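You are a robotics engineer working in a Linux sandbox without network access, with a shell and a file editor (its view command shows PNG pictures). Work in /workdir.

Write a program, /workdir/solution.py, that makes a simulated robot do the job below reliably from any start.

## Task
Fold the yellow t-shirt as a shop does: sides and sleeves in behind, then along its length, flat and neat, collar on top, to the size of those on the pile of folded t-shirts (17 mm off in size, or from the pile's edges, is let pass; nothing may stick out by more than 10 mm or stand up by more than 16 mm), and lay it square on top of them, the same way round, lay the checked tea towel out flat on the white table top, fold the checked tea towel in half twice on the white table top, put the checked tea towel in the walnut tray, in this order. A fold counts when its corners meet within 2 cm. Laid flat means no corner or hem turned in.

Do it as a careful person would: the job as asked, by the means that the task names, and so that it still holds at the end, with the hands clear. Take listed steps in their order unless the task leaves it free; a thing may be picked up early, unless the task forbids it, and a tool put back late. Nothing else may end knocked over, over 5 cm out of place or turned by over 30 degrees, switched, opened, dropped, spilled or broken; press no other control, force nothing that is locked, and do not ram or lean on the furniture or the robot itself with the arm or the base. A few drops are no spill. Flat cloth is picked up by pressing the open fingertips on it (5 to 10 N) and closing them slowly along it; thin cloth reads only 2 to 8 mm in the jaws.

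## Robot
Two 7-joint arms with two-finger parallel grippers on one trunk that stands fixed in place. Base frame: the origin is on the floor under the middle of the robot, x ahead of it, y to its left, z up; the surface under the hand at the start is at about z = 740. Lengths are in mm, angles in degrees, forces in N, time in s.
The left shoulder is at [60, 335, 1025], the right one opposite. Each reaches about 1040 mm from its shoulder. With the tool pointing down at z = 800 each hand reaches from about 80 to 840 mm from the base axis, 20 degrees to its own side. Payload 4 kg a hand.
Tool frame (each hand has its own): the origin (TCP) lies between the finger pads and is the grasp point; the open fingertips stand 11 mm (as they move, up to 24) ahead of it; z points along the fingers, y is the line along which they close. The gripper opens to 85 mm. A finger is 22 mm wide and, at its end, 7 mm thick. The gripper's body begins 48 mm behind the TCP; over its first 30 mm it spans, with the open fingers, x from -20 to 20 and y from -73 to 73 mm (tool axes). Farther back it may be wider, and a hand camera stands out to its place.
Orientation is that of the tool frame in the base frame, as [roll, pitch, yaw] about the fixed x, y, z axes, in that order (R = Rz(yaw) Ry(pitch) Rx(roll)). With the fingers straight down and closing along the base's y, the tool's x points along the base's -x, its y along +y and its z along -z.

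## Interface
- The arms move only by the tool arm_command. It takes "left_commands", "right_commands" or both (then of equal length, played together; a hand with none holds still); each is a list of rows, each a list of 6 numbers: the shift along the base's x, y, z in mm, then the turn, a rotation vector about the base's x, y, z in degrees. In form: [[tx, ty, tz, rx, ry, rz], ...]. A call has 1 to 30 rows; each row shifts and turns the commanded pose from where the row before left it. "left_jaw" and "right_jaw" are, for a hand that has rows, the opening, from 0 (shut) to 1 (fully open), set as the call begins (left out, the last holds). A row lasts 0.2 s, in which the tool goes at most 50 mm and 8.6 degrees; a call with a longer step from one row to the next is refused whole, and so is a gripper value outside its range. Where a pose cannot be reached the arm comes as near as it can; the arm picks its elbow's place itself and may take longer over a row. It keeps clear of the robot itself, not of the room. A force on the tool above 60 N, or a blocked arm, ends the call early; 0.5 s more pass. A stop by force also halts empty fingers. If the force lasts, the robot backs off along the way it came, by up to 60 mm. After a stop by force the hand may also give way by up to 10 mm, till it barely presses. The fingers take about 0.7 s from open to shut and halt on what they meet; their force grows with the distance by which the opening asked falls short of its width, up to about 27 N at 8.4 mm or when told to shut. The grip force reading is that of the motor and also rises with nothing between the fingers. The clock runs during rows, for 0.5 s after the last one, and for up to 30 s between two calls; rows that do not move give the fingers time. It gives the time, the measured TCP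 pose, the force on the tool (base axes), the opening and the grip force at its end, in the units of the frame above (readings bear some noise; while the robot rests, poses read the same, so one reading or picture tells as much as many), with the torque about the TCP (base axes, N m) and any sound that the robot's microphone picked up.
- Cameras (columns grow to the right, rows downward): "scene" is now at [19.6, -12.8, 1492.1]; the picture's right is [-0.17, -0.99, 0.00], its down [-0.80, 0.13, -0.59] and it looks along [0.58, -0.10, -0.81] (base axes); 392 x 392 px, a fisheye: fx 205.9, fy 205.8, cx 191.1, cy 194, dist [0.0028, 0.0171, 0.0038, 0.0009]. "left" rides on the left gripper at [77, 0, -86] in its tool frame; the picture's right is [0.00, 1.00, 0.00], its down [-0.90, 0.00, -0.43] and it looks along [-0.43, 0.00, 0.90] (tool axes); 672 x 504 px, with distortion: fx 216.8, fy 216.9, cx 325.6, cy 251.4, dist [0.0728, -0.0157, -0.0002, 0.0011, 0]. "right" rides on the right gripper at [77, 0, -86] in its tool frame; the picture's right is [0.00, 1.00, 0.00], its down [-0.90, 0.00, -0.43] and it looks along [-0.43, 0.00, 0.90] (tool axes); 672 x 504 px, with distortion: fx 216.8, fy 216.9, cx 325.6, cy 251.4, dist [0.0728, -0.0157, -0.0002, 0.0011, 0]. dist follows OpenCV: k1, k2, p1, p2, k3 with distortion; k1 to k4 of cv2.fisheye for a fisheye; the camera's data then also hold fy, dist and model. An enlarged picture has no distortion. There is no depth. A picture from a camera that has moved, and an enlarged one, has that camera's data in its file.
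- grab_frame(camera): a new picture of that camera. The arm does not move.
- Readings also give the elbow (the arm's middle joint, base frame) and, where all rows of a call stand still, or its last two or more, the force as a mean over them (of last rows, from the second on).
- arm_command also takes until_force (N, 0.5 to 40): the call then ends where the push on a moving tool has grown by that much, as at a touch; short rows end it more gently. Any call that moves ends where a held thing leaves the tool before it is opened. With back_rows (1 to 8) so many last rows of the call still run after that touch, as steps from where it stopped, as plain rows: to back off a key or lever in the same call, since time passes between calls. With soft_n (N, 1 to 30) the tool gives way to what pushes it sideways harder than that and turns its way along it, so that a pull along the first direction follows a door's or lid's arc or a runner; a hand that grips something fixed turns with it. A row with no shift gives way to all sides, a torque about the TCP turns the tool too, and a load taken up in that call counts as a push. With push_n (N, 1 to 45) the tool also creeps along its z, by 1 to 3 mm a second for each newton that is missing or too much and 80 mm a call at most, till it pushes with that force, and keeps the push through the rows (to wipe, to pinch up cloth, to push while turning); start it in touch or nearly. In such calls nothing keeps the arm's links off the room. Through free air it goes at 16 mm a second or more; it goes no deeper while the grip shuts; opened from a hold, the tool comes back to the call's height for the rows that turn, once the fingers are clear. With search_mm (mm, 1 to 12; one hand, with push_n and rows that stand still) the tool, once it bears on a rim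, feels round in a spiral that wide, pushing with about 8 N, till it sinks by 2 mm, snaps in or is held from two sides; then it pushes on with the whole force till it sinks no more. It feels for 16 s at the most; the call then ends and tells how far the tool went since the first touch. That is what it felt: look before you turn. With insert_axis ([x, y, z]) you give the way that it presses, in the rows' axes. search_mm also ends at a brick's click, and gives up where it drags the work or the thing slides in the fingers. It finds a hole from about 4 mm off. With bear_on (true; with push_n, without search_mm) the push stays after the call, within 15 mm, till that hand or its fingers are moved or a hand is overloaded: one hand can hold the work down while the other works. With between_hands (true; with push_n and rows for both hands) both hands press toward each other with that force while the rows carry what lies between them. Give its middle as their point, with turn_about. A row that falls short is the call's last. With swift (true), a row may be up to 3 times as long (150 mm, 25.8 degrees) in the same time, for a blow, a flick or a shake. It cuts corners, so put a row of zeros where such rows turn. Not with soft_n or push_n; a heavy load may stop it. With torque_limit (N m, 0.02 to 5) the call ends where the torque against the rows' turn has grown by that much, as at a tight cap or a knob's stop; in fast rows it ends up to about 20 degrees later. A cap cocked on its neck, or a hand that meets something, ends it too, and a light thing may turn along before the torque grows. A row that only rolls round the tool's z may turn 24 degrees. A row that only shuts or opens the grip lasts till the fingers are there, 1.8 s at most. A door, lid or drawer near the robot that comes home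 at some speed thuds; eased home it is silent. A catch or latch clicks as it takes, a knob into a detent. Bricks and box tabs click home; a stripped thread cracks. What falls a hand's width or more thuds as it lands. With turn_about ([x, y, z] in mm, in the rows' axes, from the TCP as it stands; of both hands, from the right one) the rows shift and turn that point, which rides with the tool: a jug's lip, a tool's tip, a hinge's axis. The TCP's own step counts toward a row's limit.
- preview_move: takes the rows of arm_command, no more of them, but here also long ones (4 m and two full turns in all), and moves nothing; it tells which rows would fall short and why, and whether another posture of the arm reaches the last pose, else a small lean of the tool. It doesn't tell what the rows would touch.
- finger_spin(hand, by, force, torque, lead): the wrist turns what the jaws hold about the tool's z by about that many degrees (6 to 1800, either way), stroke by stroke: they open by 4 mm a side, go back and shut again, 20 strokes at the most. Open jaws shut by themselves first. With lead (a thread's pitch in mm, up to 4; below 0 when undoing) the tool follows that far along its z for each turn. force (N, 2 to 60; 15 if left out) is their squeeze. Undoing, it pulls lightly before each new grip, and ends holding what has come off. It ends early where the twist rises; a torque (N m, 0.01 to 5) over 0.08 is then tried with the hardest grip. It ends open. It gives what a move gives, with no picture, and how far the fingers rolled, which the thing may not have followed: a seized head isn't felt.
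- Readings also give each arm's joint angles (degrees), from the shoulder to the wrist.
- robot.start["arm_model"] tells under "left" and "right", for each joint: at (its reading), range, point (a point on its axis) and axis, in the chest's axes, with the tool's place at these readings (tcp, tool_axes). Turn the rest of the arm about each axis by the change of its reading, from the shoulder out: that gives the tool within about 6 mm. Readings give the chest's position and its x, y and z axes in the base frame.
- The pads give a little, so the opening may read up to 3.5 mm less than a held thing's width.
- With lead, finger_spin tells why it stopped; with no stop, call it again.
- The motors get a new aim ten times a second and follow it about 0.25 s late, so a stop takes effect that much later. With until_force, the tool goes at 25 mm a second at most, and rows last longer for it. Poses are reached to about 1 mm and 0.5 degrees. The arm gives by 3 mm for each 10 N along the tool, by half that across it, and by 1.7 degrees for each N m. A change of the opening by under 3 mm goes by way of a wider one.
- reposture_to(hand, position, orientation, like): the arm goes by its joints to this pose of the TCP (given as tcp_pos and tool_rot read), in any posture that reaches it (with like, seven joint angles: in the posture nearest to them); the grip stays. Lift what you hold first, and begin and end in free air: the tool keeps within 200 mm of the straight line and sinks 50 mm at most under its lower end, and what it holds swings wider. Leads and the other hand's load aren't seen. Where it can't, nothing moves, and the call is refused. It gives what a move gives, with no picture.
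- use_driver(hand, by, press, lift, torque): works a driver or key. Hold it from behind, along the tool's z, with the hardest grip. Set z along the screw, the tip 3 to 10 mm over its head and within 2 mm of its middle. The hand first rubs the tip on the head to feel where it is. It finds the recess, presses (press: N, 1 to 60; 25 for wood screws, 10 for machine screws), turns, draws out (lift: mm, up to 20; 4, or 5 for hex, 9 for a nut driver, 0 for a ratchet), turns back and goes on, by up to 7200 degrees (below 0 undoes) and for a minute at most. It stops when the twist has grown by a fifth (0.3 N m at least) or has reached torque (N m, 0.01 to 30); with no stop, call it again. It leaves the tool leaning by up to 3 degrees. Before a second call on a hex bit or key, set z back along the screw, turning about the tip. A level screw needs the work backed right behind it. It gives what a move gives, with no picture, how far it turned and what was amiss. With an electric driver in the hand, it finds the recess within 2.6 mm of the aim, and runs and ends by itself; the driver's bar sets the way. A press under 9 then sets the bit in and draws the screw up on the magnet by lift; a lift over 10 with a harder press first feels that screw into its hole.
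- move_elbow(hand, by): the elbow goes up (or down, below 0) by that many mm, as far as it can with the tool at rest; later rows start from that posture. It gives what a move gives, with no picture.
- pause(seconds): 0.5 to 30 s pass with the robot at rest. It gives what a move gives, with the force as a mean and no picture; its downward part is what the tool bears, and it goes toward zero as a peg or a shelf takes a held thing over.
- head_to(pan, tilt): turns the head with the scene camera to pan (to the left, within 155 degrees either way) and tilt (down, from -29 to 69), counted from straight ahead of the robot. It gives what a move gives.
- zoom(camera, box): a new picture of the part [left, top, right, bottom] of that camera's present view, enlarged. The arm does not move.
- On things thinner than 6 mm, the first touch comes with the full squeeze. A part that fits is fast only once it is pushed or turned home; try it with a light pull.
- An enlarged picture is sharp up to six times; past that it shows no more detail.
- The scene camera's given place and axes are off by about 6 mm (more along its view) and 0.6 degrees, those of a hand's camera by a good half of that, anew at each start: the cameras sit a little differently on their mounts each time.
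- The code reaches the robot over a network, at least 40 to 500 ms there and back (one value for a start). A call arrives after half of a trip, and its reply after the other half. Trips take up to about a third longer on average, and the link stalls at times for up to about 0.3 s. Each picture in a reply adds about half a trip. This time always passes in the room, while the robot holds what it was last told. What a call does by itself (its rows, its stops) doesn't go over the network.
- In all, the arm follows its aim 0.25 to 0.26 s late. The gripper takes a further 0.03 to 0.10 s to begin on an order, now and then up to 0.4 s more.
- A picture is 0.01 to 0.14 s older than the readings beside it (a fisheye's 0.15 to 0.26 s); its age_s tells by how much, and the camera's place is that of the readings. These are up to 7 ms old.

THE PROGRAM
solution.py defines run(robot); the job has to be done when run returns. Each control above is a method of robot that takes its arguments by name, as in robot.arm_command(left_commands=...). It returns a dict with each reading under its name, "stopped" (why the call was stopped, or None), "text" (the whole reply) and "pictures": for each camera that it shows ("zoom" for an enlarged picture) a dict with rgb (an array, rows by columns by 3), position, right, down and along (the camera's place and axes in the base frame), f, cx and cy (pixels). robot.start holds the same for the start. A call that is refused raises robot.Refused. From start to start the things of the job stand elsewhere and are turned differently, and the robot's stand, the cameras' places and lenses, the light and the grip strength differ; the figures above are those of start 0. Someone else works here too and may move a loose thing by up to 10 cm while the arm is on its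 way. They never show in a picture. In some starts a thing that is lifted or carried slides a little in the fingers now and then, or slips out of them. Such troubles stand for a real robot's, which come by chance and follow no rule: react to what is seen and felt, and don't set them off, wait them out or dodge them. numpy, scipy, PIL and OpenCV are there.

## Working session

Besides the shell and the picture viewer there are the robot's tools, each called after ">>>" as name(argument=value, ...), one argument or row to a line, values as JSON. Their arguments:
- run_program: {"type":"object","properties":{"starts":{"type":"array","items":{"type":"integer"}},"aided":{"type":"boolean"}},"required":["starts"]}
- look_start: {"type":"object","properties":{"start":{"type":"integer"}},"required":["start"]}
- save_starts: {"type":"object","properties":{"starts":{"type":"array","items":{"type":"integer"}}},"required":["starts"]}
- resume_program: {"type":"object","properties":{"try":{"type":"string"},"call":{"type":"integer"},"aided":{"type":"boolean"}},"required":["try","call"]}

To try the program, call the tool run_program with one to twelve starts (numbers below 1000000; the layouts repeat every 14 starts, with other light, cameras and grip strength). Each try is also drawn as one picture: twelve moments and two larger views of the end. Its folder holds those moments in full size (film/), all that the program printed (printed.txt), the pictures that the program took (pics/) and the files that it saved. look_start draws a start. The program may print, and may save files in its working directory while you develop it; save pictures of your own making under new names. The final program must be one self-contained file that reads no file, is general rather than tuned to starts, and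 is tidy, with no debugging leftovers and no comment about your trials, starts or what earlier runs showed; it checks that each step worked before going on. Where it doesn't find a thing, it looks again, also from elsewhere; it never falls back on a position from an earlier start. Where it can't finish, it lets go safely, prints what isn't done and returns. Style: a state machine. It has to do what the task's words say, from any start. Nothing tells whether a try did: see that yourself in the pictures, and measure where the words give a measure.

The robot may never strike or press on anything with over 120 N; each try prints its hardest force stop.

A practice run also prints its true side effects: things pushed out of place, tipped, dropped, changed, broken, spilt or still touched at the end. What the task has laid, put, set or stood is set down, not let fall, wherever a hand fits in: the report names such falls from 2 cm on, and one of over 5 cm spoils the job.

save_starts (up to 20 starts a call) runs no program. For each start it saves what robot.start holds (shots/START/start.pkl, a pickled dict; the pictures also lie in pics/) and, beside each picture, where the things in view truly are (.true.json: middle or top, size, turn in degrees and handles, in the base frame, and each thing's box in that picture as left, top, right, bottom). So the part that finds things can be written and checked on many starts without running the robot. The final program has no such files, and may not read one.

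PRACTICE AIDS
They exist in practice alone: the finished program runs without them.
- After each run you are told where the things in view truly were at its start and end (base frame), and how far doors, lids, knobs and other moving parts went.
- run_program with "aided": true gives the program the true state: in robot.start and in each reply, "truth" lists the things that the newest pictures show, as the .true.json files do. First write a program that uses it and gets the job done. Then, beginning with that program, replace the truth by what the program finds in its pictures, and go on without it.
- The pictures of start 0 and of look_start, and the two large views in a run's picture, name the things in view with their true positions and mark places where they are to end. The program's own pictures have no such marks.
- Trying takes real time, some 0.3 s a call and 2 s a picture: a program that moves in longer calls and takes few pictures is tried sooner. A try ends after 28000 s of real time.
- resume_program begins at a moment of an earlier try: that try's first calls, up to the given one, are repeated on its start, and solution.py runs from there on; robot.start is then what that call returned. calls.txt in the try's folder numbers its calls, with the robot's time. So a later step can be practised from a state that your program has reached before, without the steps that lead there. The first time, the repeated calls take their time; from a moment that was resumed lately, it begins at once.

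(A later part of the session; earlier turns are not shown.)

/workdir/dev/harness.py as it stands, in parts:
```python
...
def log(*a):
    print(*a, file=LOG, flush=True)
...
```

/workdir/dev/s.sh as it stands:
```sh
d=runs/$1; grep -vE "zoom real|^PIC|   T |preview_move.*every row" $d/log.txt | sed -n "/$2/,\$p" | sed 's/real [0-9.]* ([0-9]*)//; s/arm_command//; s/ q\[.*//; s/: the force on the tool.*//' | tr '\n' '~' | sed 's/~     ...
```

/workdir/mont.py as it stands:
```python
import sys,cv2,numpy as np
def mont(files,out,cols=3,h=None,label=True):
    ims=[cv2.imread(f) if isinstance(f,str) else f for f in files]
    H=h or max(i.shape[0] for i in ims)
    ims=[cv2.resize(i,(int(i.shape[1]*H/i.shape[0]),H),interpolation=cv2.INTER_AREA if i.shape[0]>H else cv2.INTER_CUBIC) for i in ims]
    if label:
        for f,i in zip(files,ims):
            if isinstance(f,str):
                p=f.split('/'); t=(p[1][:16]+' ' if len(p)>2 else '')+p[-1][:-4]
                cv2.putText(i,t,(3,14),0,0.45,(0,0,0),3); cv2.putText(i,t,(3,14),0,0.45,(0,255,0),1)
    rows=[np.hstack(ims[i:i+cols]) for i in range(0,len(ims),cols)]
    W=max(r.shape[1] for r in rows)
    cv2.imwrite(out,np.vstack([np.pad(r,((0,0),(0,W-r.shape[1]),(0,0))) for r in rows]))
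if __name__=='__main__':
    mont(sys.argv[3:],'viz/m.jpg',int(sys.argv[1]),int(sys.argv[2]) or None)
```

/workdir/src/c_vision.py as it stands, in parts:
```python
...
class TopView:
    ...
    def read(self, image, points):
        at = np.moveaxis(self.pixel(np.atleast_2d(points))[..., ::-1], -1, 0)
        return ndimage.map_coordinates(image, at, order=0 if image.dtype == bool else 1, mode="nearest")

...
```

```bash
cd /workdir && for s in 156 161 165 167 170 175 179 181; do echo == $s; grep -E "NOTE folded|FAULT|^RES check" runs/021_start$s/log.txt | cut -c1-150 | sed 's/RES check_f//; s/NOTE folded?/    /; s/, /,/g' | paste -sd' ' | sed 's/ p\([0-9]\)/\n p\1/g'; done
```

```text
== 156

 p8 c128 0.49 top 20 [0,-1,6] [-3,-7,4] x [417,420] z [9,5,1,3]      [-5,-7] [3,4] [[-5,-8],[-10,-3]] [4,4,-1,-6] 
 p9 c135 0.5 top 12 [-1,2,6] [-7,3,4] x [370,371] z [9,5,1,3]      [-2,-6] [2,-2] [[-9,-10],[-7,-5]] [0,4,5,2] 
 p12 c153 0.26 top 20 rel [[-2,7,3],[0,-2,2],[4,-4,1],[-2,-1,6]] MAX 12 mean [624,229]      [2,-5] [8,7] [[-2,-13],[6,-14]] [2,4,6,0] 
 p19 c211 0.26 top 13 rel [[0,7,3],[0,-2,2],[4,-5,1],[-4,1,5]] MAX 13 mean [464,233]      [0,-4] [7,6] [[-10,-3],[4,-10]] [4,2,3,0] RES check_t
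 p22 c227 0.27 top 20 rel [[1,4,9],[2,-4,9],[3,-4,7],[-6,4,13]] MAX 14 mean [660,230]
== 161

 p21 c369 0.5 top 10 [-4,-1,5] [1,-3,2] x [419,420] z [6,3,1,1]      [-4,-8] [2,1] [[-3,-15],[-6,-10]] [3,5,4,-5] 
 p22 c377 0.5 top 10 [-1,4,5] [-3,-1,2] x [371,372] z [6,3,1,1]      [-3,-6] [3,-2] [[-3,-5],[-12,-15]] [2,1,2,7] 
 p25 c395 0.25 top 22 rel [[5,0,8],[-5,4,2],[-2,2,1],[3,-6,10]] MAX 15 mean [625,216]      [-3,-5] [4,5] [[0,-5],[-11,-6]] [4,7,0,-5]
== 165

 p8 c131 0.5 top 18 [4,2,1] [1,3,3] x [418,422] z [2,11,8,1]      [-7,-9] [-4,1] [[-8,-44],[-7,-11]] [4,8,17,0] FAULT towel's fold
== 167

 p8 c127 0.51 top 27 [17,8,0] [-3,11,0] x [418,421] z [1,4,4,1]      [1,-7] [10,5] [[-3,-11],[-4,-2]] [13,6,-5,-7] 
 p9 c135 0.51 top 32 [8,-16,1] [12,5,0] x [370,382] z [2,4,4,1]      [6,-7] [20,-4] [[-4,-10],[12,-20]] [12,2,6,-6] FAULT towel's fold 
 p18 c244 0.51 top 10 [-2,-8,-5] [-1,-5,-1] x [416,417] z [2,1,2,7]      [3,-7] [8,4] [[5,0],[-9,-11]] [4,4,-6,2] 
 p19 c252 0.51 top 9 [-8,2,-5] [-6,1,-1] x [363,371] z [2,1,2,7]      [4,-6] [10,-2] [[1,-8],[-7,-10]] [4,6,2,2] 
 p22 c270 0.26 top 21 rel [[1,3,5],[-2,-3,1],[3,-4,2],[-3,4,2]] MAX 10 mean [631,196]      [-2,-6] [4,-1] [[-6,-19],[-3,-13]] [2,6,6,4] 
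 p26 c308 0.27 top 14 rel [[-1,3,6],[-1,-3,1],[4,-4,2],[-2,3,2]] MAX 9 mean [464,205]      [-1,-2] [4,3] [[-44,-8],[-1,-4]] [13,18,4,4] FAULT towel's fold 
 p34 c414 0.5 top 17 [5,-17,-4] [-5,-15,-2] x [417,422] z [5,1,3,9]      [2,-11] [15,5] [[14,-7],[-13,-14]] [6,9,2,-11] FAULT towel's fold
== 170

 p8 c144 0.5 top 13 [0,-11,-11] [-4,-4,-2] x [416,420] z [2,1,3,13]      [-1,-5] [5,3] [[3,-7],[-8,-13]] [5,6,-3,1] 
 p9 c152 0.5 top 13 [-11,-1,-11] [-5,3,-3] x [368,379] z [2,1,4,13]      [2,-7] [9,-2] [[5,-9],[-5,-13]] [0,6,0,1] 
 p12 c170 0.26 top 22 rel [[0,3,6],[3,-3,1],[7,-6,2],[-10,7,1]] MAX 21 mean [626,234]      [1,-6] [9,2] [[-5,-18],[-4,-14]] [3,5,15,1] 
 p15 c200 0.26 top 11 rel [[-4,4,6],[4,-4,1],[9,-6,2],[-9,6,1]] MAX 22 mean [462,240]      [2,-2] [8,4] [[-28,-6],[-9,-15]] [12,15,11,5] FAULT towel's fold 
 p24 c332 0.51 top 15 [-16,-14,0] [-2,-10,7] x [418,420] z [1,8,1,1]      [7,-2] [12,3] [[-7,-4],[-10,-1]] [12,4,8,-3] 
 p25 c339 0.51 top 15 [-15,15,0] [-9,3,8] x [364,373] z [1,9,1,1]      [5,-6] [13,-2] [[6,-4],[-2,-22]] [13,3,5,-6] 
 p28 c357 0.26 top 25 rel [[-11,12,3],[7,-2,6],[-2,-8,18],[5,-3,1]] MAX 27 mean [626,236]      [-1,-3] [6,7] [[-7,-2],[-17,0]] [4,2,-9,14]
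== 175

 p7 c112 0.5 top 28 [-1,1,2] [8,13,1] x [421,422] z [3,3,2,1]      [-1,-5] [3,1] [[1,-13],[-23,-10]] [1,1,17,5] FAULT towel's fold
== 179

 p14 c229 0.51 top 8 [2,2,0] [-2,5,-1] x [417,417] z [3,4,5,3]      [-4,-7] [2,1] [[-1,-5],[-6,-13]] [4,3,-5,0] 
 p15 c236 0.5 top 8 [4,-4,0] [5,3,-1] x [359,364] z [3,4,5,3]      [0,-5] [8,-1] [[-5,-10],[-9,-9]] [8,4,2,2] 
 p18 c254 0.26 top 22 rel [[2,-6,2],[-4,7,9],[2,3,8],[0,-3,1]] MAX 16 mean [626,285]      [4,-5] [10,1] [[0,-7],[-10,-10]] [3,0,16,-1] 
 p22 c291 0.26 top 12 rel [[4,-7,2],[-2,7,9],[-2,4,9],[0,-4,1]] MAX 17 mean [464,288]      [2,3] [9,8] [[-2,-1],[-7,-6]] [9,1,11,-1] FAULT towel in the tray RES check_t
 p25 c307 0.26 top 23 rel [[3,-6,8],[1,4,14],[-4,6,15],[0,-4,7]] MAX 16 mean [661,286]
== 181

 p10 c191 0.5 top 10 [-4,0,-1] [2,-2,-1] x [418,418] z [4,1,2,5]      [-3,-3] [1,5] [[1,-3],[-6,-9]] [2,2,0,-1] 
 p11 c199 0.5 top 11 [-1,5,-1] [-2,-3,-1] x [368,370] z [4,1,2,5]      [0,-6] [8,-1] [[2,-6],[-1,-10]] [3,0,0,-2] 
 p14 c217 0.26 top 19 rel [[-2,2,1],[3,-4,7],[-1,4,5],[-1,-2,3]] MAX 9 mean [625,192]      [-2,-4] [3,1] [[-1,-8],[-5,-13]] [3,3,2,2] 
 p16 c241 0.24 top 14 rel [[-1,1,1],[2,-3,7],[0,4,5],[0,-3,3]] MAX 8 mean [463,192]      [-3,0] [3,3] [[-5,-7],[-4,-8]] [6,6,1,0] RES check_t
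 p19 c257 0.25 top 20 rel [[-2,2,8],[-2,-1,14],[0,1,12],[3,-3,9]] MAX 7 mean [658,193]
```

```bash
cd /workdir && R=runs/021_start; python3 mont.py 4 400 ${R}165/v08*.jpg ${R}175/v07*.jpg ${R}167/v08*.jpg ${R}167/v09*.jpg ${R}167/v26*.jpg ${R}170/v15*.jpg ${R}167/v34*.jpg ${R}179/v25*.jpg ${R}179/v26*.jpg ${R}156/v08*.jpg ${R}170/v08*.jpg ${R}170/v24*.jpg
```

```text
(no output)
```

View /workdir/viz/m.jpg

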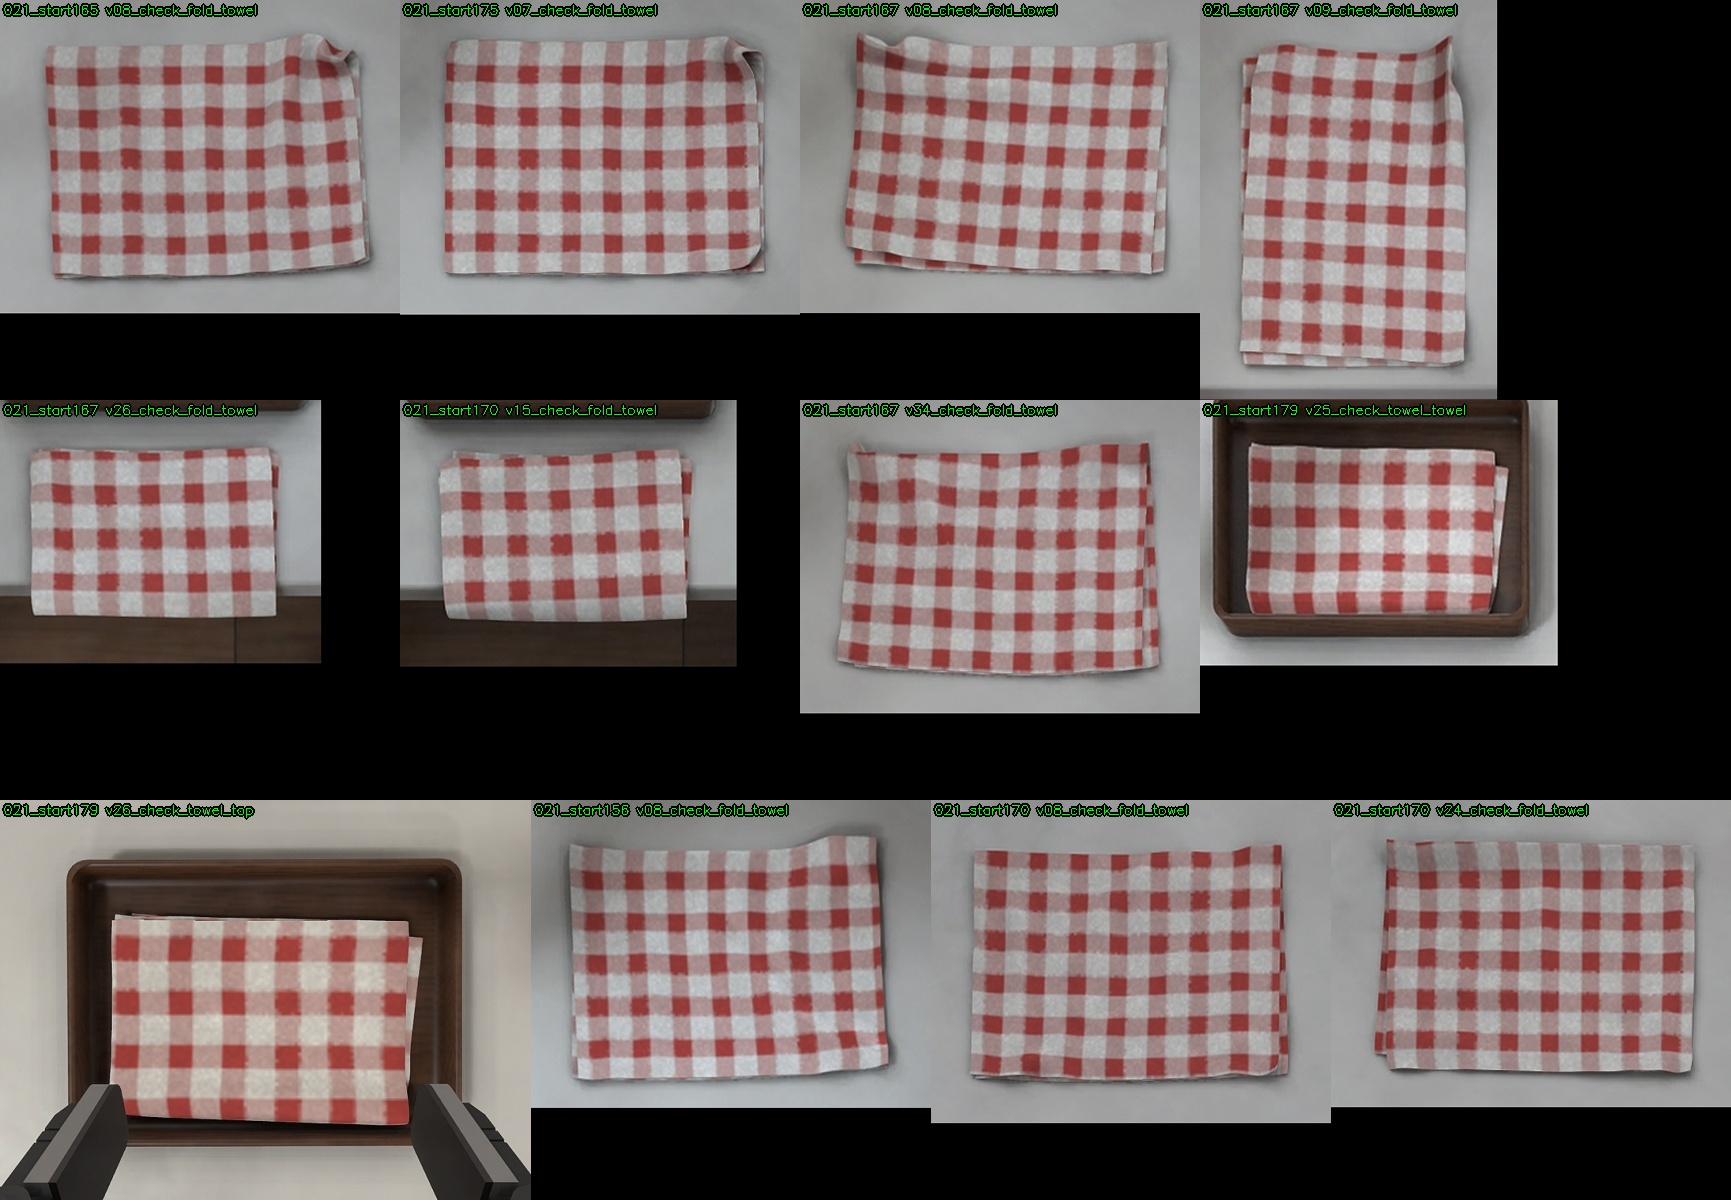

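```bash
cd /workdir && R=runs/021_start; python3 mont.py 6 310 ${R}158/v1[4-8]*.jpg ${R}160/v1[4-7]*.jpg ${R}161/v0[7-9]*.jpg ${R}161/v1[0-9]*.jpg ${R}165/v1[5-9]*.jpg ${R}165/v2[0-2]*.jpg; grep -n -B22 -A6 "passed its limit" ${R}160/log.txt | head -60 | cut -c1-170
```

```text
421-197 preview_move real 0.9 (2441) every row is in reach
422-198 arm_command real 5.9 (2447) sim 336.5 rows 19 {'left_jaw': 0.45, 'right_jaw': 0.45} 
423-      l [993.4, 379.4, 897.6] F[-0.3, -0.1, -0.4] w38.6 g0 q[-6, 71, -1, 29, -13, 33, 20]
424-      r [698.5, 253.6, 896.8] F[-0.5, 0.1, 0.4] w38.2 g0 q[39, 67, -18, 32, 24, 50, -15]
425-199 arm_command real 3.6 (2450) sim 338.1 rows 4  
426-      l [992.1, 380.4, 765.7] F[-0.5, 0.9, 0.3] w38.6 g0 q[-7, 81, -5, 31, -14, 22, 24]
427-      r [698.5, 256.0, 768.1] F[-0.5, 1.0, 0.9] w38.3 g0 q[40, 77, -15, 31, 25, 43, -16]
428-200 arm_command real 4.9 (2455) sim 339.3 rows 3 {'push_n': 7.0} 
429-      l [999.1, 379.2, 763.3] F[-0.4, 0.0, 1.3] w38.6 g0 q[-6, 83, -4, 26, -14, 24, 23]
430-      r [702.3, 258.8, 765.1] F[-0.4, -0.8, 1.8] w38.6 g0 q[40, 78, -16, 29, 24, 44, -16]
431-201 arm_command real 4.3 (2460) sim 340.5 rows 3 {'push_n': 7.0} 
432-      l [1000.6, 379.2, 763.2] F[-2.0, 0.3, 4.4] w38.6 g0 q[-7, 83, -6, 29, -14, 20, 25]
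433-      r [702.3, 259.3, 765.0] F[-2.1, -1.6, 5.0] w38.6 g1 q[40, 77, -15, 31, 25, 41, -17]
434-202 arm_command real 25.8 (2485) sim 346.1 rows 1 {'left_jaw': 0.0, 'right_jaw': 0.0, 'push_n': 7.0} 
435-      l [1003.5, 379.3, 764.0] F[-3.7, -0.4, 7.4] w2.5 g7 q[-7, 84, -5, 27, -14, 22, 24]
436-      r [704.1, 261.0, 766.1] F[-0.3, -1.0, 7.4] w2.4 g6 q[40, 78, -15, 30, 25, 42, -17]
437-203 arm_command real 9.9 (2495) sim 348.3 rows 1 {'left_jaw': 0.04, 'right_jaw': 0.04} 
438-      l [1003.3, 379.2, 764.1] F[0.2, -0.1, 1.0] w3.2 g1 q[-7, 83, -5, 27, -14, 21, 24]
439-      r [704.0, 261.0, 766.2] F[0.1, 0.1, 0.4] w3.8 g0 q[40, 78, -15, 31, 25, 41, -17]
440-204 arm_command real 6.4 (2502) sim 349.8 rows 1 {'left_jaw': 0.0, 'right_jaw': 0.0} 
441-      l [1003.3, 379.1, 764.1] F[0.1, 0.0, 0.2] w1.8 g32 q[-7, 83, -5, 27, -14, 21, 25]
442-      r [704.0, 261.0, 766.3] F[0.1, 0.0, -0.1] w2.1 g31 q[40, 78, -15, 31, 25, 41, -17]
443:205 arm_command real 9.3 (2511) sim 351.4 rows 16  stopped in row 6 (left hand): the force on the tool passed its limit at 60 N (the readings are from after the stop)
444-      l [1000.9, 378.1, 895.5] F[-2.1, 0.0, -0.8] w1.8 g32 q[-6, 72, -3, 29, -13, 31, 20]
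445-      r [696.3, 255.2, 871.3] F[-0.1, 1.5, -3.9] w2.1 g32 q[40, 68, -16, 32, 23, 49, -15]
446-     !! stops so far: 1, the hardest at 60 N
447:SETBACK lift_towel stopped in row 6 (left hand): the force on the tool passed its limit at 60 N (the readings are from after the stop); the commanded pose is now the 
448-206 arm_command real 22.0 (2533) sim 355.5 rows 13  
449-      l [718.9, 207.8, 828.2] F[0.4, 0.6, -0.1] w1.8 g31 q[12, 61, 6, 45, -5, 74, -3]
450-      r [412.0, 97.3, 860.9] F[0.7, 0.2, 0.3] w2.1 g31 q[39, 43, -20, 81, 17, 57, -26]
451-     !! stops so far: 1, the hardest at 60 N
452-207 arm_command real 16.9 (2550) sim 358.5 rows 2 {'until_force': 4} 
453-      l [719.4, 207.0, 772.7] F[-0.2, 0.5, 0.9] w1.8 g32 q[12, 65, 6, 48, -6, 68, -3]
```

View /workdir/viz/m.jpg

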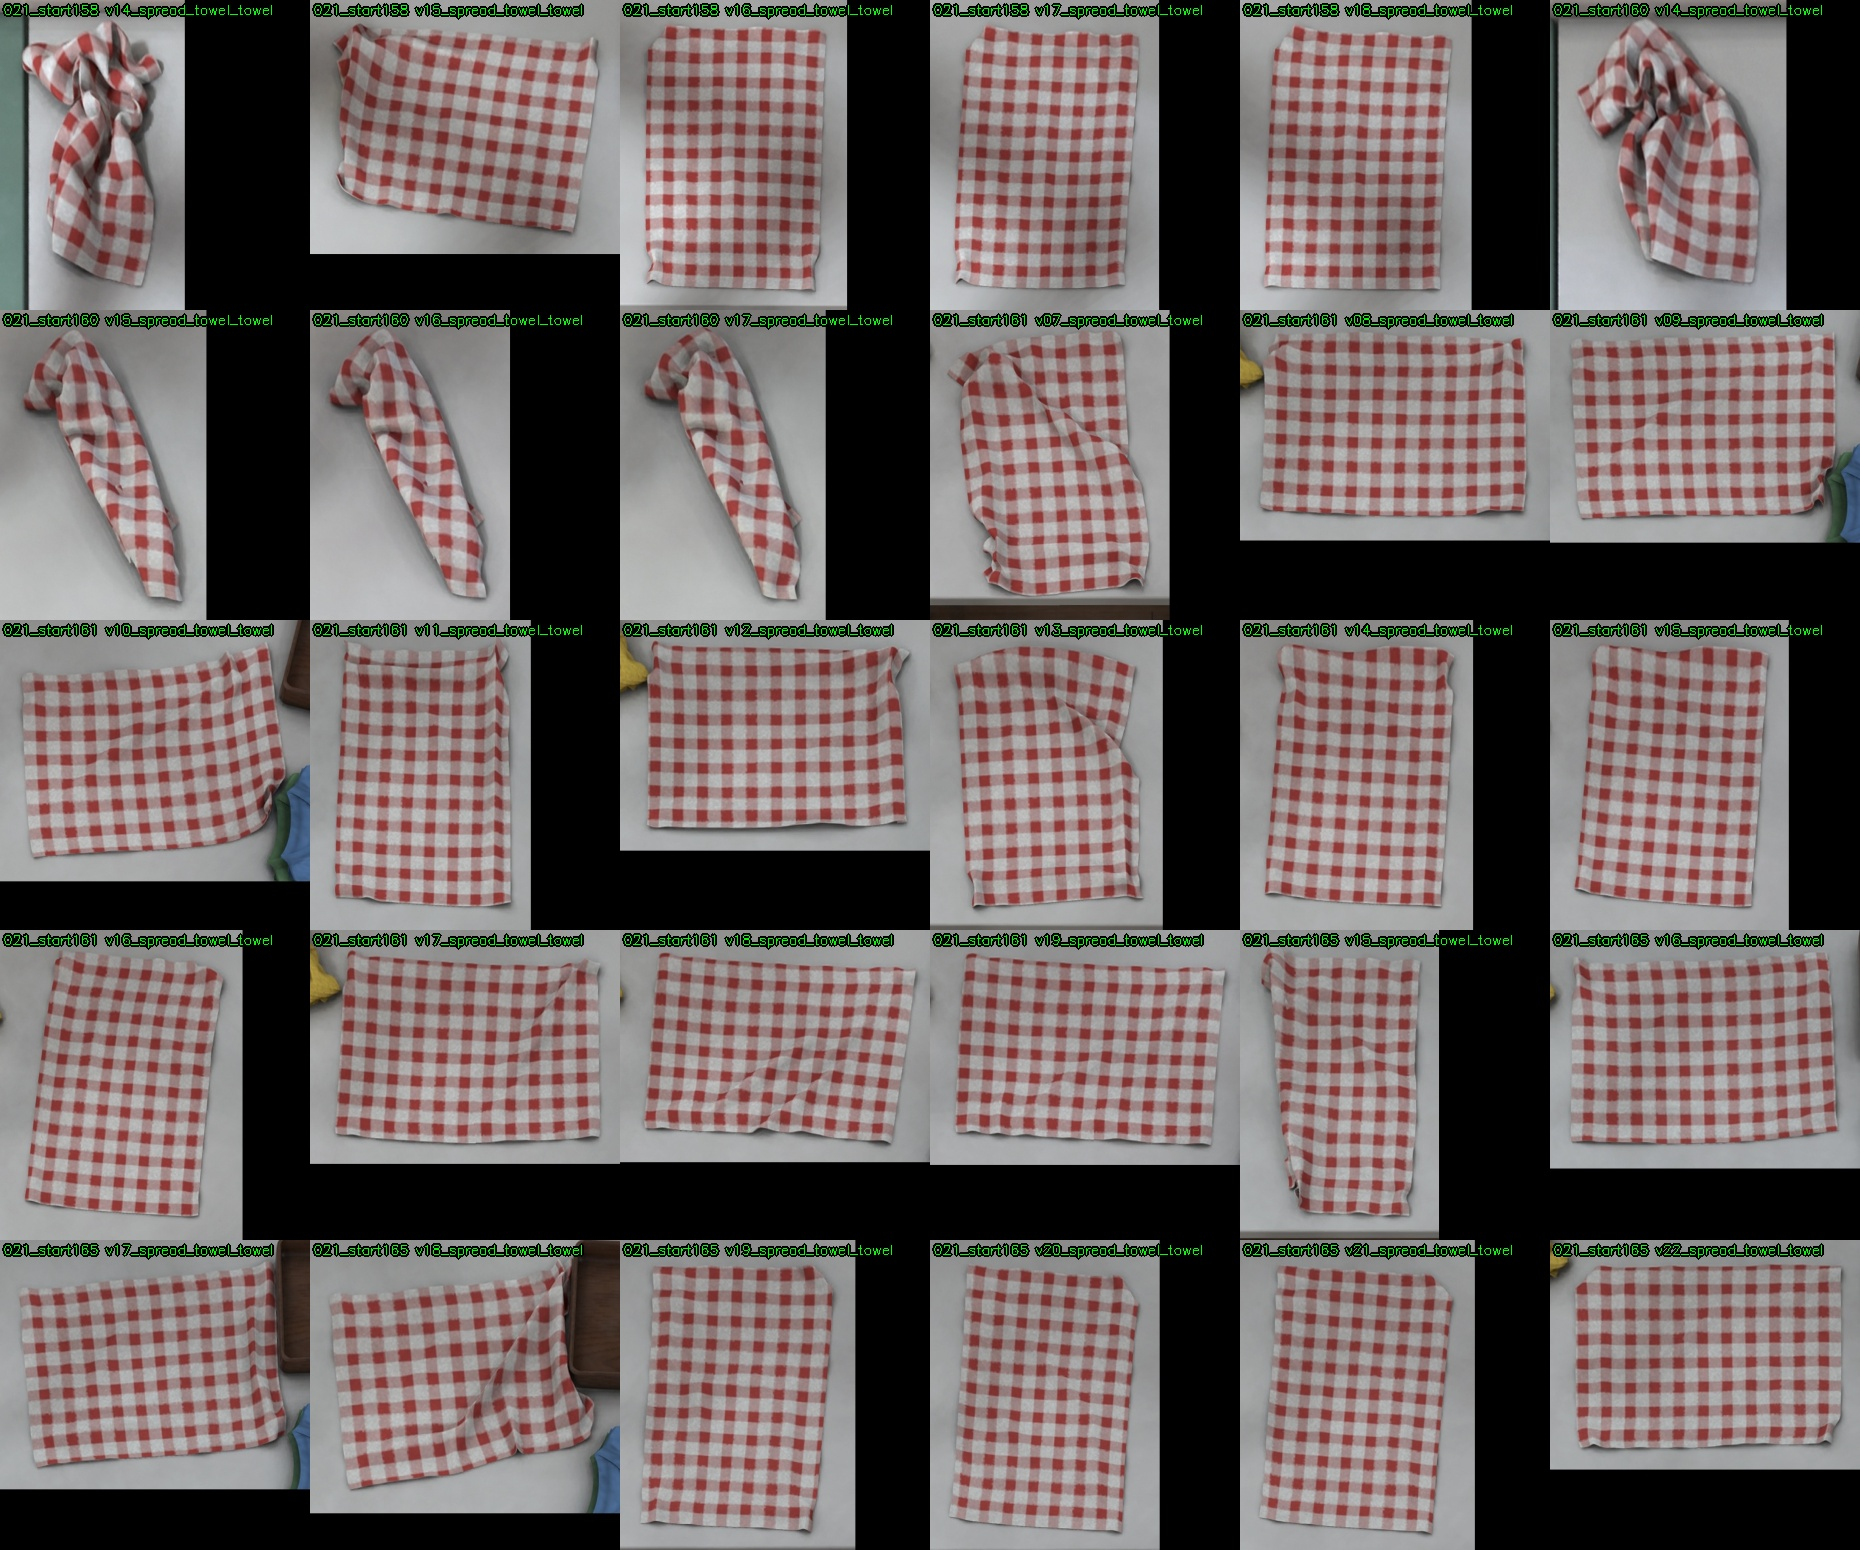

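```bash
cd /workdir && R=runs/021_start; awk '/PIC 8 /,/PIC 9 /' ${R}161/log.txt | grep -v preview | sed 's/ q\[.*//; s/real [0-9.]* ([0-9]*)//; s/arm_command//' | paste -sd' ' | sed 's/  */ /g; s/ \([0-9]\+\) sim/\n\1/g' | cut -c1-200; awk '/PIC 16 /,/PIC 17 /' ${R}165/log.txt | grep -v preview | sed 's/ q\[.*//; s/real [0-9.]* ([0-9]*)//; s/arm_command//' | paste -sd' ' | sed 's/  */ /g; s/ \([0-9]\+\) sim/\n\1/g' | cut -c1-200; echo;  awk '/PIC 15 /,/PIC 16 /' ${R}160/log.txt | grep -v preview | sed 's/ q\[.*//; s/real [0-9.]* ([0-9]*)//; s/arm_command//' | paste -sd' ' | sed 's/  */ /g; s/ \([0-9]\+\) sim/\n\1/g' | cut -c1-200
```

```text
PIC 8 call 143 T checke {'own_corners': [[520, 330, 746], [786, 305, 741], [799, -93, 741], [514, -98, 746]], 'lies_open': 0.97, 'top_z': 760, 'corners': [[520, 330, 746], [514, -98, 746], [799, -93, 
143 290.5 real 1253 NOTE stroke 0
145 296.2 rows 14 {'left_jaw': 0.0, 'right_jaw': 0.0} l [529.1, 269.6, 768.5] F[1.0, 1.1, 0.6] w0.0 g17 r [529.1, -33.2, 766.6] F[0.1, -0.1, -0.4] w0.0 g16
146 299.6 rows 13 {'push_n': 2.0} l [531.9, 352.9, 764.6] F[0.1, 0.2, -0.7] w0.0 g17 r [529.8, -33.3, 765.5] F[-0.3, -0.2, 1.5] w0.0 g16
147 301.3 rows 5 l [526.3, 269.2, 765.6] F[0.0, -0.6, 0.3] w0.0 g18
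148 304.7 rows 13 {'push_n': 2.0} l [525.8, 269.7, 765.3] F[0.9, 0.8, -1.0] w0.0 g17 r [525.8, -117.7, 765.5] F[-0.5, 0.7, 2.6] w0.0 g16
149 305.8 rows 2 l [526.1, 269.9, 856.0] F[0.6, 0.0, -1.1] w0.0 g17 r [526.6, -118.6, 855.7] F[-1.5, 0.9, 0.0] w0.0 g16 NOTE stroke 2
151 308.9 rows 9 {'left_jaw': 0.0, 'right_jaw': 0.0} l [787.2, 245.6, 766.5] F[0.4, -0.1, -0.8] w0.0 g17 r [777.2, -28.9, 768.7] F[0.0, 0.2, 0.0] w0.0 g16
152 312.3 rows 13 {'push_n': 2.0} l [791.0, 330.3, 764.8] F[1.1, 1.5, 1.7] w0.0 g17 r [777.6, -28.7, 767.2] F[-0.3, 0.6, 2.5] w0.0 g16
153 314.1 rows 5 l [787.3, 242.0, 767.7] F[0.0, -0.1, -0.1] w0.0 g18
154 317.4 rows 13 {'push_n': 2.0} l [787.2, 241.9, 766.2] F[-0.1, -2.7, 2.2] w0.0 g16 r [781.5, -112.8, 767.1] F[-0.1, 1.8, 1.2] w0.0 g16
155 318.7 rows 2 l [786.7, 242.9, 856.8] F[0.2, -1.0, -0.2] w0.0 g17 r [780.4, -114.6, 857.4] F[-1.0, 0.7, 0.1] w0.0 g16 STATE spread_towel call
155 318.7 real 1358
156 322.5 rows 15 l [379.4, 520.4, 1023.3] F[0.4, 0.7, -0.5] w0.0 g17 r [380.2, -520.5, 1025.2] F[0.5, 0.3, -0.9] w0.0 g16 157 zoom 158 zoom 159 zoom PIC 9 call 159
PIC 16 call 249 T checke {'own_corners': [[502, 373, 741], [793, 372, 741], [807, -42, 743], [520, -61, 741]], 'lies_open': 0.96, 'top_z': 754, 'corners': [[502, 373, 741], [520, -61, 741], [807, -42,
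249 554.9 real 2157 NOTE stroke 0
251 562.4 rows 15 {'left_jaw': 0.0, 'right_jaw': 0.0} l [515.5, 307.8, 769.7] F[-0.6, -0.3, 0.4] w0.0 g18 r [526.7, 0.2, 767.9] F[0.5, 0.3, 0.3] w0.1 g18
252 565.9 rows 13 {'push_n': 2.0} l [513.3, 392.8, 764.9] F[-0.7, 0.2, 0.1] w0.0 g18 r [526.8, -0.1, 765.6] F[-0.1, 0.3, 1.3] w0.1 g18
253 567.8 rows 5 l [511.9, 303.3, 768.0] F[-0.6, 0.2, 0.2] w0.0 g18
254 571.3 rows 13 {'push_n': 2.0} l [512.7, 303.1, 765.5] F[0.8, -1.3, 2.3] w0.0 g18 r [533.1, -82.1, 765.5] F[-0.4, 2.0, 2.9] w0.1 g18
255 572.8 rows 2 l [512.4, 305.1, 854.8] F[-0.1, 0.2, -0.1] w0.0 g18 r [533.0, -83.1, 855.6] F[0.8, -0.3, -0.6] w0.1 g19 NOTE stroke 2
257 576.2 rows 9 {'left_jaw': 0.0, 'right_jaw': 0.0} l [773.4, 294.1, 766.7] F[-0.7, -0.9, 0.3] w0.0 g18 r [780.4, 21.5, 767.3] F[0.2, 0.5, 1.3] w0.1 g19
258 579.7 rows 13 {'push_n': 2.0} l [779.5, 378.5, 764.3] F[0.2, -1.0, 2.3] w0.0 g18 r [780.2, 21.6, 767.2] F[-0.1, 1.2, 2.3] w0.1 g19
259 581.6 rows 5 l [773.3, 293.2, 767.0] F[-0.3, -0.1, 0.0] w0.0 g18
260 585.1 rows 13 {'push_n': 2.0} l [773.4, 293.8, 765.6] F[-0.4, -1.3, 1.3] w0.0 g18 r [793.4, -62.8, 767.2] F[0.4, 0.1, 1.5] w0.1 g19
261 586.5 rows 2 l [772.2, 293.3, 853.0] F[1.2, -0.2, 0.7] w0.0 g18 r [793.2, -59.6, 851.1] F[0.2, -0.8, -0.3] w0.1 g18 STATE spread_towel call
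261 586.5 real 2239
262 590.7 rows 15 l [380.1, 521.2, 1023.7] F[0.1, -0.2, -0.2] w0.0 g18 r [378.1, -518.5, 1024.1] F[0.1, 0.5, 0.4] w0.1 g19 263 zoom 264 zoom 265 zoom PIC 17 call 265

PIC 15 call 215 T checke {'own_corners': [[497, 86, 741], [385, 82, 741], [644, 212, 769], [723, 278, 741]], 'lies_open': 0.26, 'top_z': 812, 'corners': [[387, 118, 752], [385, 82, 741], [725, 209, 75
215 369.8 real 2590 NOTE lift False [[387, 87], [761, 233]]
217 374.5 rows 14 {'left_jaw': 0.45, 'right_jaw': 0.45} l [740.2, 235.6, 896.0] F[0.2, 0.0, -0.3] w37.8 g0 r [402.5, 101.9, 895.5] F[-0.2, 0.4, 0.0] w38.0 g0 !! stops so far: 1, the hardest at 60 N
218 376.1 rows 4 l [740.6, 233.2, 766.6] F[0.9, -0.2, 1.3] w37.8 g0 r [402.2, 100.1, 767.2] F[0.6, -0.4, 0.6] w38.0 g0 !! stops so far: 1, the hardest at 60 N
219 377.3 rows 3 {'push_n': 7.0} l [740.4, 233.3, 762.6] F[-1.7, 0.6, 3.7] w38.0 g0 r [402.4, 99.7, 763.9] F[-0.3, -0.8, 3.8] w38.3 g1 !! stops so far: 1, the hardest at 60 N
220 382.9 rows 1 {'left_jaw': 0.0, 'right_jaw': 0.0, 'push_n': 7.0} l [742.0, 233.8, 763.6] F[0.2, 0.8, 6.9] w0.2 g23 r [402.0, 101.6, 765.2] F[-1.5, 0.8, 7.5] w3.2 g14 !! stops so far: 1, the hardest
221 384.6 rows 1 {'right_jaw': 0.04} r [401.7, 101.3, 766.0] F[0.1, -0.1, 0.5] w3.5 g4 !! stops so far: 1, the hardest at 60 N
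222 390.3 rows 1 {'right_jaw': 0.0} r [401.7, 101.3, 766.0] F[0.2, 0.0, 0.3] w3.5 g4 !! stops so far: 1, the hardest at 60 N
223 391.1 rows 1 {'right_jaw': 0.04} r [401.7, 101.3, 766.0] F[-0.2, 0.4, 0.4] w3.5 g4 !! stops so far: 1, the hardest at 60 N
224 396.7 rows 1 {'right_jaw': 0.0} r [401.7, 101.3, 766.0] F[0.2, 0.0, 0.4] w3.5 g4 !! stops so far: 1, the hardest at 60 N
225 397.7 rows 2 {'left_jaw': 0.54} l [738.5, 234.5, 776.2] F[-0.5, 0.5, 0.0] w46.3 g0 !! stops so far: 1, the hardest at 60 N
226 398.9 rows 2 l [739.3, 234.1, 761.3] F[0.6, 0.0, 2.0] w46.3 g0 !! stops so far: 1, the hardest at 60 N
227 400.1 rows 3 {'push_n': 7.0} l [739.3, 234.1, 761.3] F[0.2, -0.3, 4.7] w46.3 g0 !! stops so far: 1, the hardest at 60 N
228 402.1 rows 1 {'left_jaw': 0.0, 'push_n': 7.0} l [740.4, 234.1, 764.0] F[1.3, -0.3, 7.4] w0.0 g24 !! stops so far: 1, the hardest at 60 N
229 403.1 rows 2 {'left_jaw': 0.64} l [738.7, 234.8, 776.4] F[-0.4, -0.7, 0.4] w54.5 g0 !! stops so far: 1, the hardest at 60 N
230 404.2 rows 2 l [739.5, 234.4, 760.1] F[0.0, 0.3, 1.6] w54.5 g0 !! stops so far: 1, the hardest at 60 N
231 405.4 rows 3 {'push_n': 7.0} l [739.5, 234.4, 760.0] F[-1.7, 0.1, 5.8] w54.5 g1 !! stops so far: 1, the hardest at 60 N
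232 407.0 rows 1 {'left_jaw': 0.0, 'push_n': 7.0} l [740.5, 233.2, 764.0] F[0.0, -1.0, 8.0] w0.0 g25 !! stops so far: 1, the hardest at 60 N
233 408.0 rows 2 {'left_jaw': 0.73} l [738.6, 235.7, 775.8] F[-0.5, -0.1, -0.4] w61.7 g0 !! stops so far: 1, the hardest at 60 N SETBACK lift_towel the left hand is empty
234 409.4 rows 2 {'right_jaw': 0.33} r [402.0, 101.4, 765.5] F[-0.1, -0.1, 0.5] w27.9 g0 !! stops so far: 1, the hardest at 60 N
235 410.8 rows 3 l [738.8, 235.7, 876.5] F[0.5, 0.2, -0.9] w61.7 g0 r [402.4, 101.1, 866.0] F[0.0, 0.4, -0.3] w27.9 g0 !! stops so far: 1, the hardest at 60 N
236 414.0 rows 12 l [378.1, 521.0, 1022.9] F[0.6, 1.0, 0.1] w61.7 g0 !! stops so far: 1, the hardest at 60 N
237 417.6 rows 15 r [380.2, -520.9, 1024.2] F[0.4, -0.8, 0.0] w27.9 g0 !! stops so far: 1, the hardest at 60 N STATE spread_towel call
237 417.6 real 2778 238 zoom 239 zoom 240 zoom PIC 16 call 240
```

```bash
cd /workdir && R=runs/021_start; cat > /tmp/lays.py <<'EOF'
import sys, re
for d in sys.argv[1:]:
    L = open(d + '/log.txt').read().split('\n'); out = []; lift = None
    for i, l in enumerate(L):
        if l.startswith('NOTE lift'): lift = l[10:].replace(' ', '').replace('True', 'T').replace('False', 'F')
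        if l.startswith('SPAN'):
            xs = [float(re.search(r'\[([-\d.]+)', k).group(1)) for k in L[i:i + 12] if k.startswith('      l')]
            out.append('    %s %s' % (lift, 'wipe' if xs[0] < 330 and xs[1] > xs[0] else 'away' if len(xs) > 1 and xs[1] > xs[0] else 'toward') if len(xs) > 1 else '')
        if l.startswith('RES spread') and 'sides' in l: out.append(l[12:].replace(', ', ','))
    print(d[-3:]); print('\n'.join(o for k, o in enumerate(out) if o[:1] == 'p' or (k + 1 < len(out) and out[k + 1][:1] == 'p')))
EOF
python3 /tmp/lays.py ${R}161 ${R}175 ${R}179 ${R}167 ${R}165 ${R}170| cut -c1-150;  python3 mont.py 6 310 ${R}175/v1[0-7]*.jpg ${R}179/v0[6-9]*.jpg ${R}179/v1[01]*.jpg ${R}167/v1[345]*.jpg ${R}167/v3[012]*.jpg ${R}170/v19*.jpg ${R}170/v2[012]*.jpg
```

```text
161
    T[[375,-12],[770,34]] wipe
p8 c143 0.97 top 20 sides [-27,-38,-9,-8] z [6,1,1,6] D 21 vis 95 [-10,-15,-38,-16] [6,10,3,17] D 11
p9 c159 0.95 top 15 sides [-5,-8,-12,-40] z [2,1,6,3] D 19 vis 92 [-41,-22,-12,-13] [3,17,5,3] D 20
p10 c184 0.92 top 17 sides [0,-42,-19,-55] z [3,1,6,1] D 51 vis 90 [-65,-6,-44,-10] [7,30,4,-3] D 52
    T[[763,207],[479,190]] wipe
p11 c209 0.93 top 29 sides [-20,-16,-2,-15] z [11,1,10,1] D 14 vis 92 [-3,-39,-15,-6] [11,-2,-8,4] D 5
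    T[[853,242],[432,258]] wipe
p12 c229 0.91 top 30 sides [-12,-35,-4,-19] z [1,3,7,1] D 23 vis 91 [-22,-22,-30,-2] [3,5,-14,7] D 8
    T[[790,320],[499,332]] toward
p13 c247 0.87 top 24 sides [-21,-72,-15,-82] z [1,2,1,1] D -18 vis 87 [-48,-21,-60,-5] [18,9,2,3] D 14
    T[[769,-9],[767,280]] wipe
p14 c266 0.93 top 27 sides [-11,-38,1,-54] z [1,1,1,1] D -5 vis 94 [-22,-21,-21,-3] [3,16,-10,5] D 2
p15 c285 0.93 top 17 sides [-10,-32,0,-61] z [1,1,2,1] D -8 vis 93 [-22,-17,-36,-4] [5,10,-3,5] D -6
p16 c310 0.96 top 14 sides [-21,-44,1,-9] z [1,1,2,1] D 20 vis 94 [-35,-20,-16,-5] [3,10,8,6] D -1
    T[[845,229],[430,289]] wipe
p17 c328 0.95 top 18 sides [-13,-7,1,-26] z [1,1,4,1] D 2 vis 95 [-9,-16,-33,1] [9,8,-4,-2] D -1
p18 c344 0.95 top 13 sides [-1,-24,-1,-7] z [6,1,3,1] D 22 vis 93 [-26,-9,-13,-5] [1,-3,5,0] D 19
p19 c352 0.97 top 9 sides [-3,-14,1,-8] z [7,1,3,1] D 5 vis 95 [-18,-11,-15,-3] [3,0,3,0] D 1
175
    T[[545,-119],[649,291]] wipe
p4 c80 1.0 top 14 sides [-1,-26,0,1] z [1,1,1,1] D 3 vis 97 [-5,7,-19,-16] [4,3,-1,1] D -4
p5 c96 1.0 top 5 sides [-13,-15,3,-1] z [1,1,1,1] D 11 vis 98 [-5,-16,-7,-7] [3,2,6,3] D 0
    T[[423,261],[423,-35]] toward
p10 c140 0.96 top 26 sides [-38,-44,3,-18] z [5,1,1,1] D 24 vis 92 [-24,-30,-43,-2] [4,7,22,10] D -12
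p11 c159 0.85 top 6 sides [-8,-86,0,-51] z [-53,-58,1,1] D 26 vis 88 [-67,-8,-41,-22] [11,8,0,8] D 1
p12 c179 0.87 top 15 sides [-7,-78,-26,-44] z [-44,-50,1,3] D 27 vis 88 [-58,-34,-26,-19] [8,12,6,9] D 10
    T[[736,231],[327,266]] wipe
p13 c199 0.9 top 30 sides [-49,-32,-17,-39] z [1,5,1,1] D -22 vis 90 [-22,-21,-43,-17] [7,8,5,-3] D 8
    T[[789,310],[513,317]] toward
p14 c221 0.92 top 22 sides [-35,-53,-5,-34] z [1,1,1,1] D 27 vis 90 [-29,-30,-50,-9] [11,5,2,11] D 0
    T[[766,-5],[767,279]] wipe
p15 c239 0.93 top 31 sides [-5,-43,-38,-32] z [1,1,15,1] D -15 vis 93 [-18,-8,-41,-38] [1,6,8,29] D 22
    T[[856,243],[439,245]] wipe
p16 c255 0.9 top 30 sides [-7,-73,-18,-59] z [1,1,1,1] D -23 vis 89 [-45,-22,-48,-2] [7,15,-8,5] D 12
    T[[794,312],[502,313]] toward
p17 c278 0.94 top 15 sides [-37,-40,3,-36] z [1,1,1,1] D 8 vis 91 [-36,-3,-31,-31] [14,5,0,6] D -4
    T[[690,317],[631,-42]] toward
p20 c332 0.9 top 29 sides [-30,-40,-19,-77] z [1,1,1,1] D 56 vis 89 [-65,-26,-25,-14] [9,13,16,-5] D -36
179
    T[[795,366],[555,242]] toward
p6 c109 0.91 top 32 sides [-6,-23,-43,-49] z [8,1,1,4] D 35 vis 89 [-48,-16,-21,-49] [26,3,6,20] D -33
    T[[767,-2],[781,276]] wipe
p7 c130 0.99 top 26 sides [-9,-5,-4,-14] z [2,1,1,26] D 20 vis 97 [-9,-12,-18,-20] [2,2,28,2] D -37
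    T[[835,320],[408,314]] toward
p8 c148 0.98 top 20 sides [-7,-12,-6,-9] z [1,1,1,20] D 16 vis 97 [-17,7,-10,-15] [9,-2,5,1] D -2
p9 c164 0.97 top 19 sides [-10,-11,-1,-28] z [1,1,1,9] D -6 vis 97 [-14,4,-27,-10] [-2,2,5,12] D 2
p10 c176 0.96 top 17 sides [-13,-9,0,-33] z [1,1,1,9] D 3 vis 95 [-14,6,-30,-20] [-1,3,5,13] D -3
    T[[483,47],[778,102]] wipe
p11 c196 0.99 top 15 sides [0,-1,-13,-5] z [6,1,1,15] D -4 vis 98 [3,-8,0,-17] [-10,7,4,2] D 22
p12 c215 0.98 top 10 sides [0,-2,-3,-11] z [2,1,1,8] D 0 vis 96 [-11,-7,-4,-5] [-6,4,5,-3] D 8
167
    T[[451,-104],[698,25]] wipe
p4 c83 0.99 top 12 sides [-3,-4,-18,-4] z [1,1,1,1] D 6 vis 97 [-12,-8,-4,-25] [11,4,2,4] D -10
p5 c102 0.97 top 10 sides [-4,-3,-9,-16] z [1,1,1,1] D -12 vis 95 [-22,-10,-11,-16] [2,6,1,7] D 12
p6 c112 0.97 top 10 sides [-5,-3,-7,-12] z [1,1,1,2] D -4 vis 95 [-17,-13,-12,-11] [1,5,0,8] D 6
    F[[870,214],[615,-21]] toward
p13 c178 0.93 top 20 sides [-25,-40,-17,-3] z [1,1,1,1] D -11 vis 92 [-32,-19,-10,-31] [6,-12,17,15] D 5
    T[[446,-120],[721,-118]] wipe
p14 c196 0.93 top 29 sides [0,-30,-71,-9] z [1,1,1,1] D -13 vis 93 [15,-6,-3,-70] [0,6,6,7] D 10
    T[[867,199],[417,216]] wipe
p15 c213 0.98 top 13 sides [-3,-2,-3,-13] z [1,2,1,5] D 2 vis 97 [-5,-5,-26,-1] [5,9,-7,1] D 4
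p16 c229 0.97 top 11 sides [-8,-6,3,-11] z [1,1,1,2] D 15 vis 96 [-9,-4,-19,-16] [2,5,4,5] D -9
    T[[873,185],[590,177]] toward
p30 c367 0.92 top 29 sides [-30,-43,-11,-37] z [4,1,5,1] D 67 vis 90 [-37,-34,-16,-37] [12,6,22,10] D -49
    T[[774,181],[356,221]] wipe
p31 c383 0.93 top 28 sides [-15,-3,-18,-20] z [1,2,4,2] D 8 vis 92 [-6,-22,-28,-19] [5,13,-4,2] D -7
p32 c399 0.96 top 11 sides [0,-15,-3,-14] z [2,4,4,4] D 11 vis 95 [-16,-8,-19,-7] [0,1,1,6] D -7
165
    T[[412,59],[840,54]] wipe
p5 c98 0.99 top 10 sides [-2,-6,-6,-1] z [1,1,1,3] D 5 vis 97 [-6,-7,-12,-14] [6,3,6,-4] D -7
p6 c114 0.99 top 11 sides [3,-7,-9,-5] z [1,3,1,1] D -7 vis 97 [-12,-3,-8,-14] [3,3,5,-1] D 5
    T[[375,80],[793,63]] wipe
p16 c249 0.96 top 14 sides [-3,-22,-6,-2] z [1,1,3,1] D 3 vis 95 [-7,-7,-39,-8] [8,8,0,3] D 13
p17 c265 0.95 top 18 sides [0,-9,-19,-21] z [1,1,4,1] D 9 vis 93 [-21,-1,-31,-16] [2,3,-1,10] D 11
    T[[766,240],[490,213]] toward
p19 c309 0.97 top 13 sides [-11,-12,-25,-26] z [1,1,3,1] D 20 vis 95 [-14,-22,-19,-17] [5,23,3,0] D -4
p20 c328 0.97 top 9 sides [0,-8,-29,-36] z [1,1,3,1] D 50 vis 95 [-10,-36,-12,-6] [0,17,2,3] D 20
p21 c340 0.98 top 8 sides [0,-7,-27,-33] z [1,1,3,3] D 44 vis 96 [-28,-13,-17,-6] [0,23,3,3] D 20
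    T[[829,286],[412,319]] toward
p22 c358 0.99 top 12 sides [-4,-28,-27,-32] z [1,2,3,3] D 55 vis 97 [-31,-18,-6,-36] [8,16,9,20] D 31
170
    T[[451,-88],[684,53]] wipe
p4 c92 0.96 top 16 sides [-13,-4,-10,-23] z [1,2,1,11] D 23 vis 94 [-13,-7,-35,-17] [6,3,13,1] D -21
p5 c111 0.96 top 10 sides [-5,-17,-5,-11] z [2,3,1,9] D 6 vis 94 [-22,-8,-19,-9] [-1,2,2,3] D -5
p6 c130 0.97 top 10 sides [-6,-16,-6,-3] z [2,3,1,9] D 13 vis 94 [-21,-10,-11,-11] [-1,-1,4,5] D -11
    T[[895,207],[590,212]] wipe
p19 c254 0.91 top 28 sides [-34,-8,-1,-95] z [4,2,1,9] D -52 vis 91 [5,-2,-54,-45] [16,3,8,4] D 20
    T[[883,255],[443,245]] toward
p20 c272 0.98 top 15 sides [-20,-19,-5,-6] z [1,1,7,9] D 23 vis 97 [-27,-2,-16,-12] [12,1,3,9] D -10
p21 c288 0.97 top 11 sides [-16,-6,-1,-24] z [1,1,4,9] D 33 vis 96 [-15,0,-32,-14] [10,4,3,5] D -26
p22 c312 1.0 top 9 sides [-3,-7,1,-2] z [1,8,5,9] D 3 vis 99 [-8,2,-7,-11] [3,1,-2,5] D 3
```

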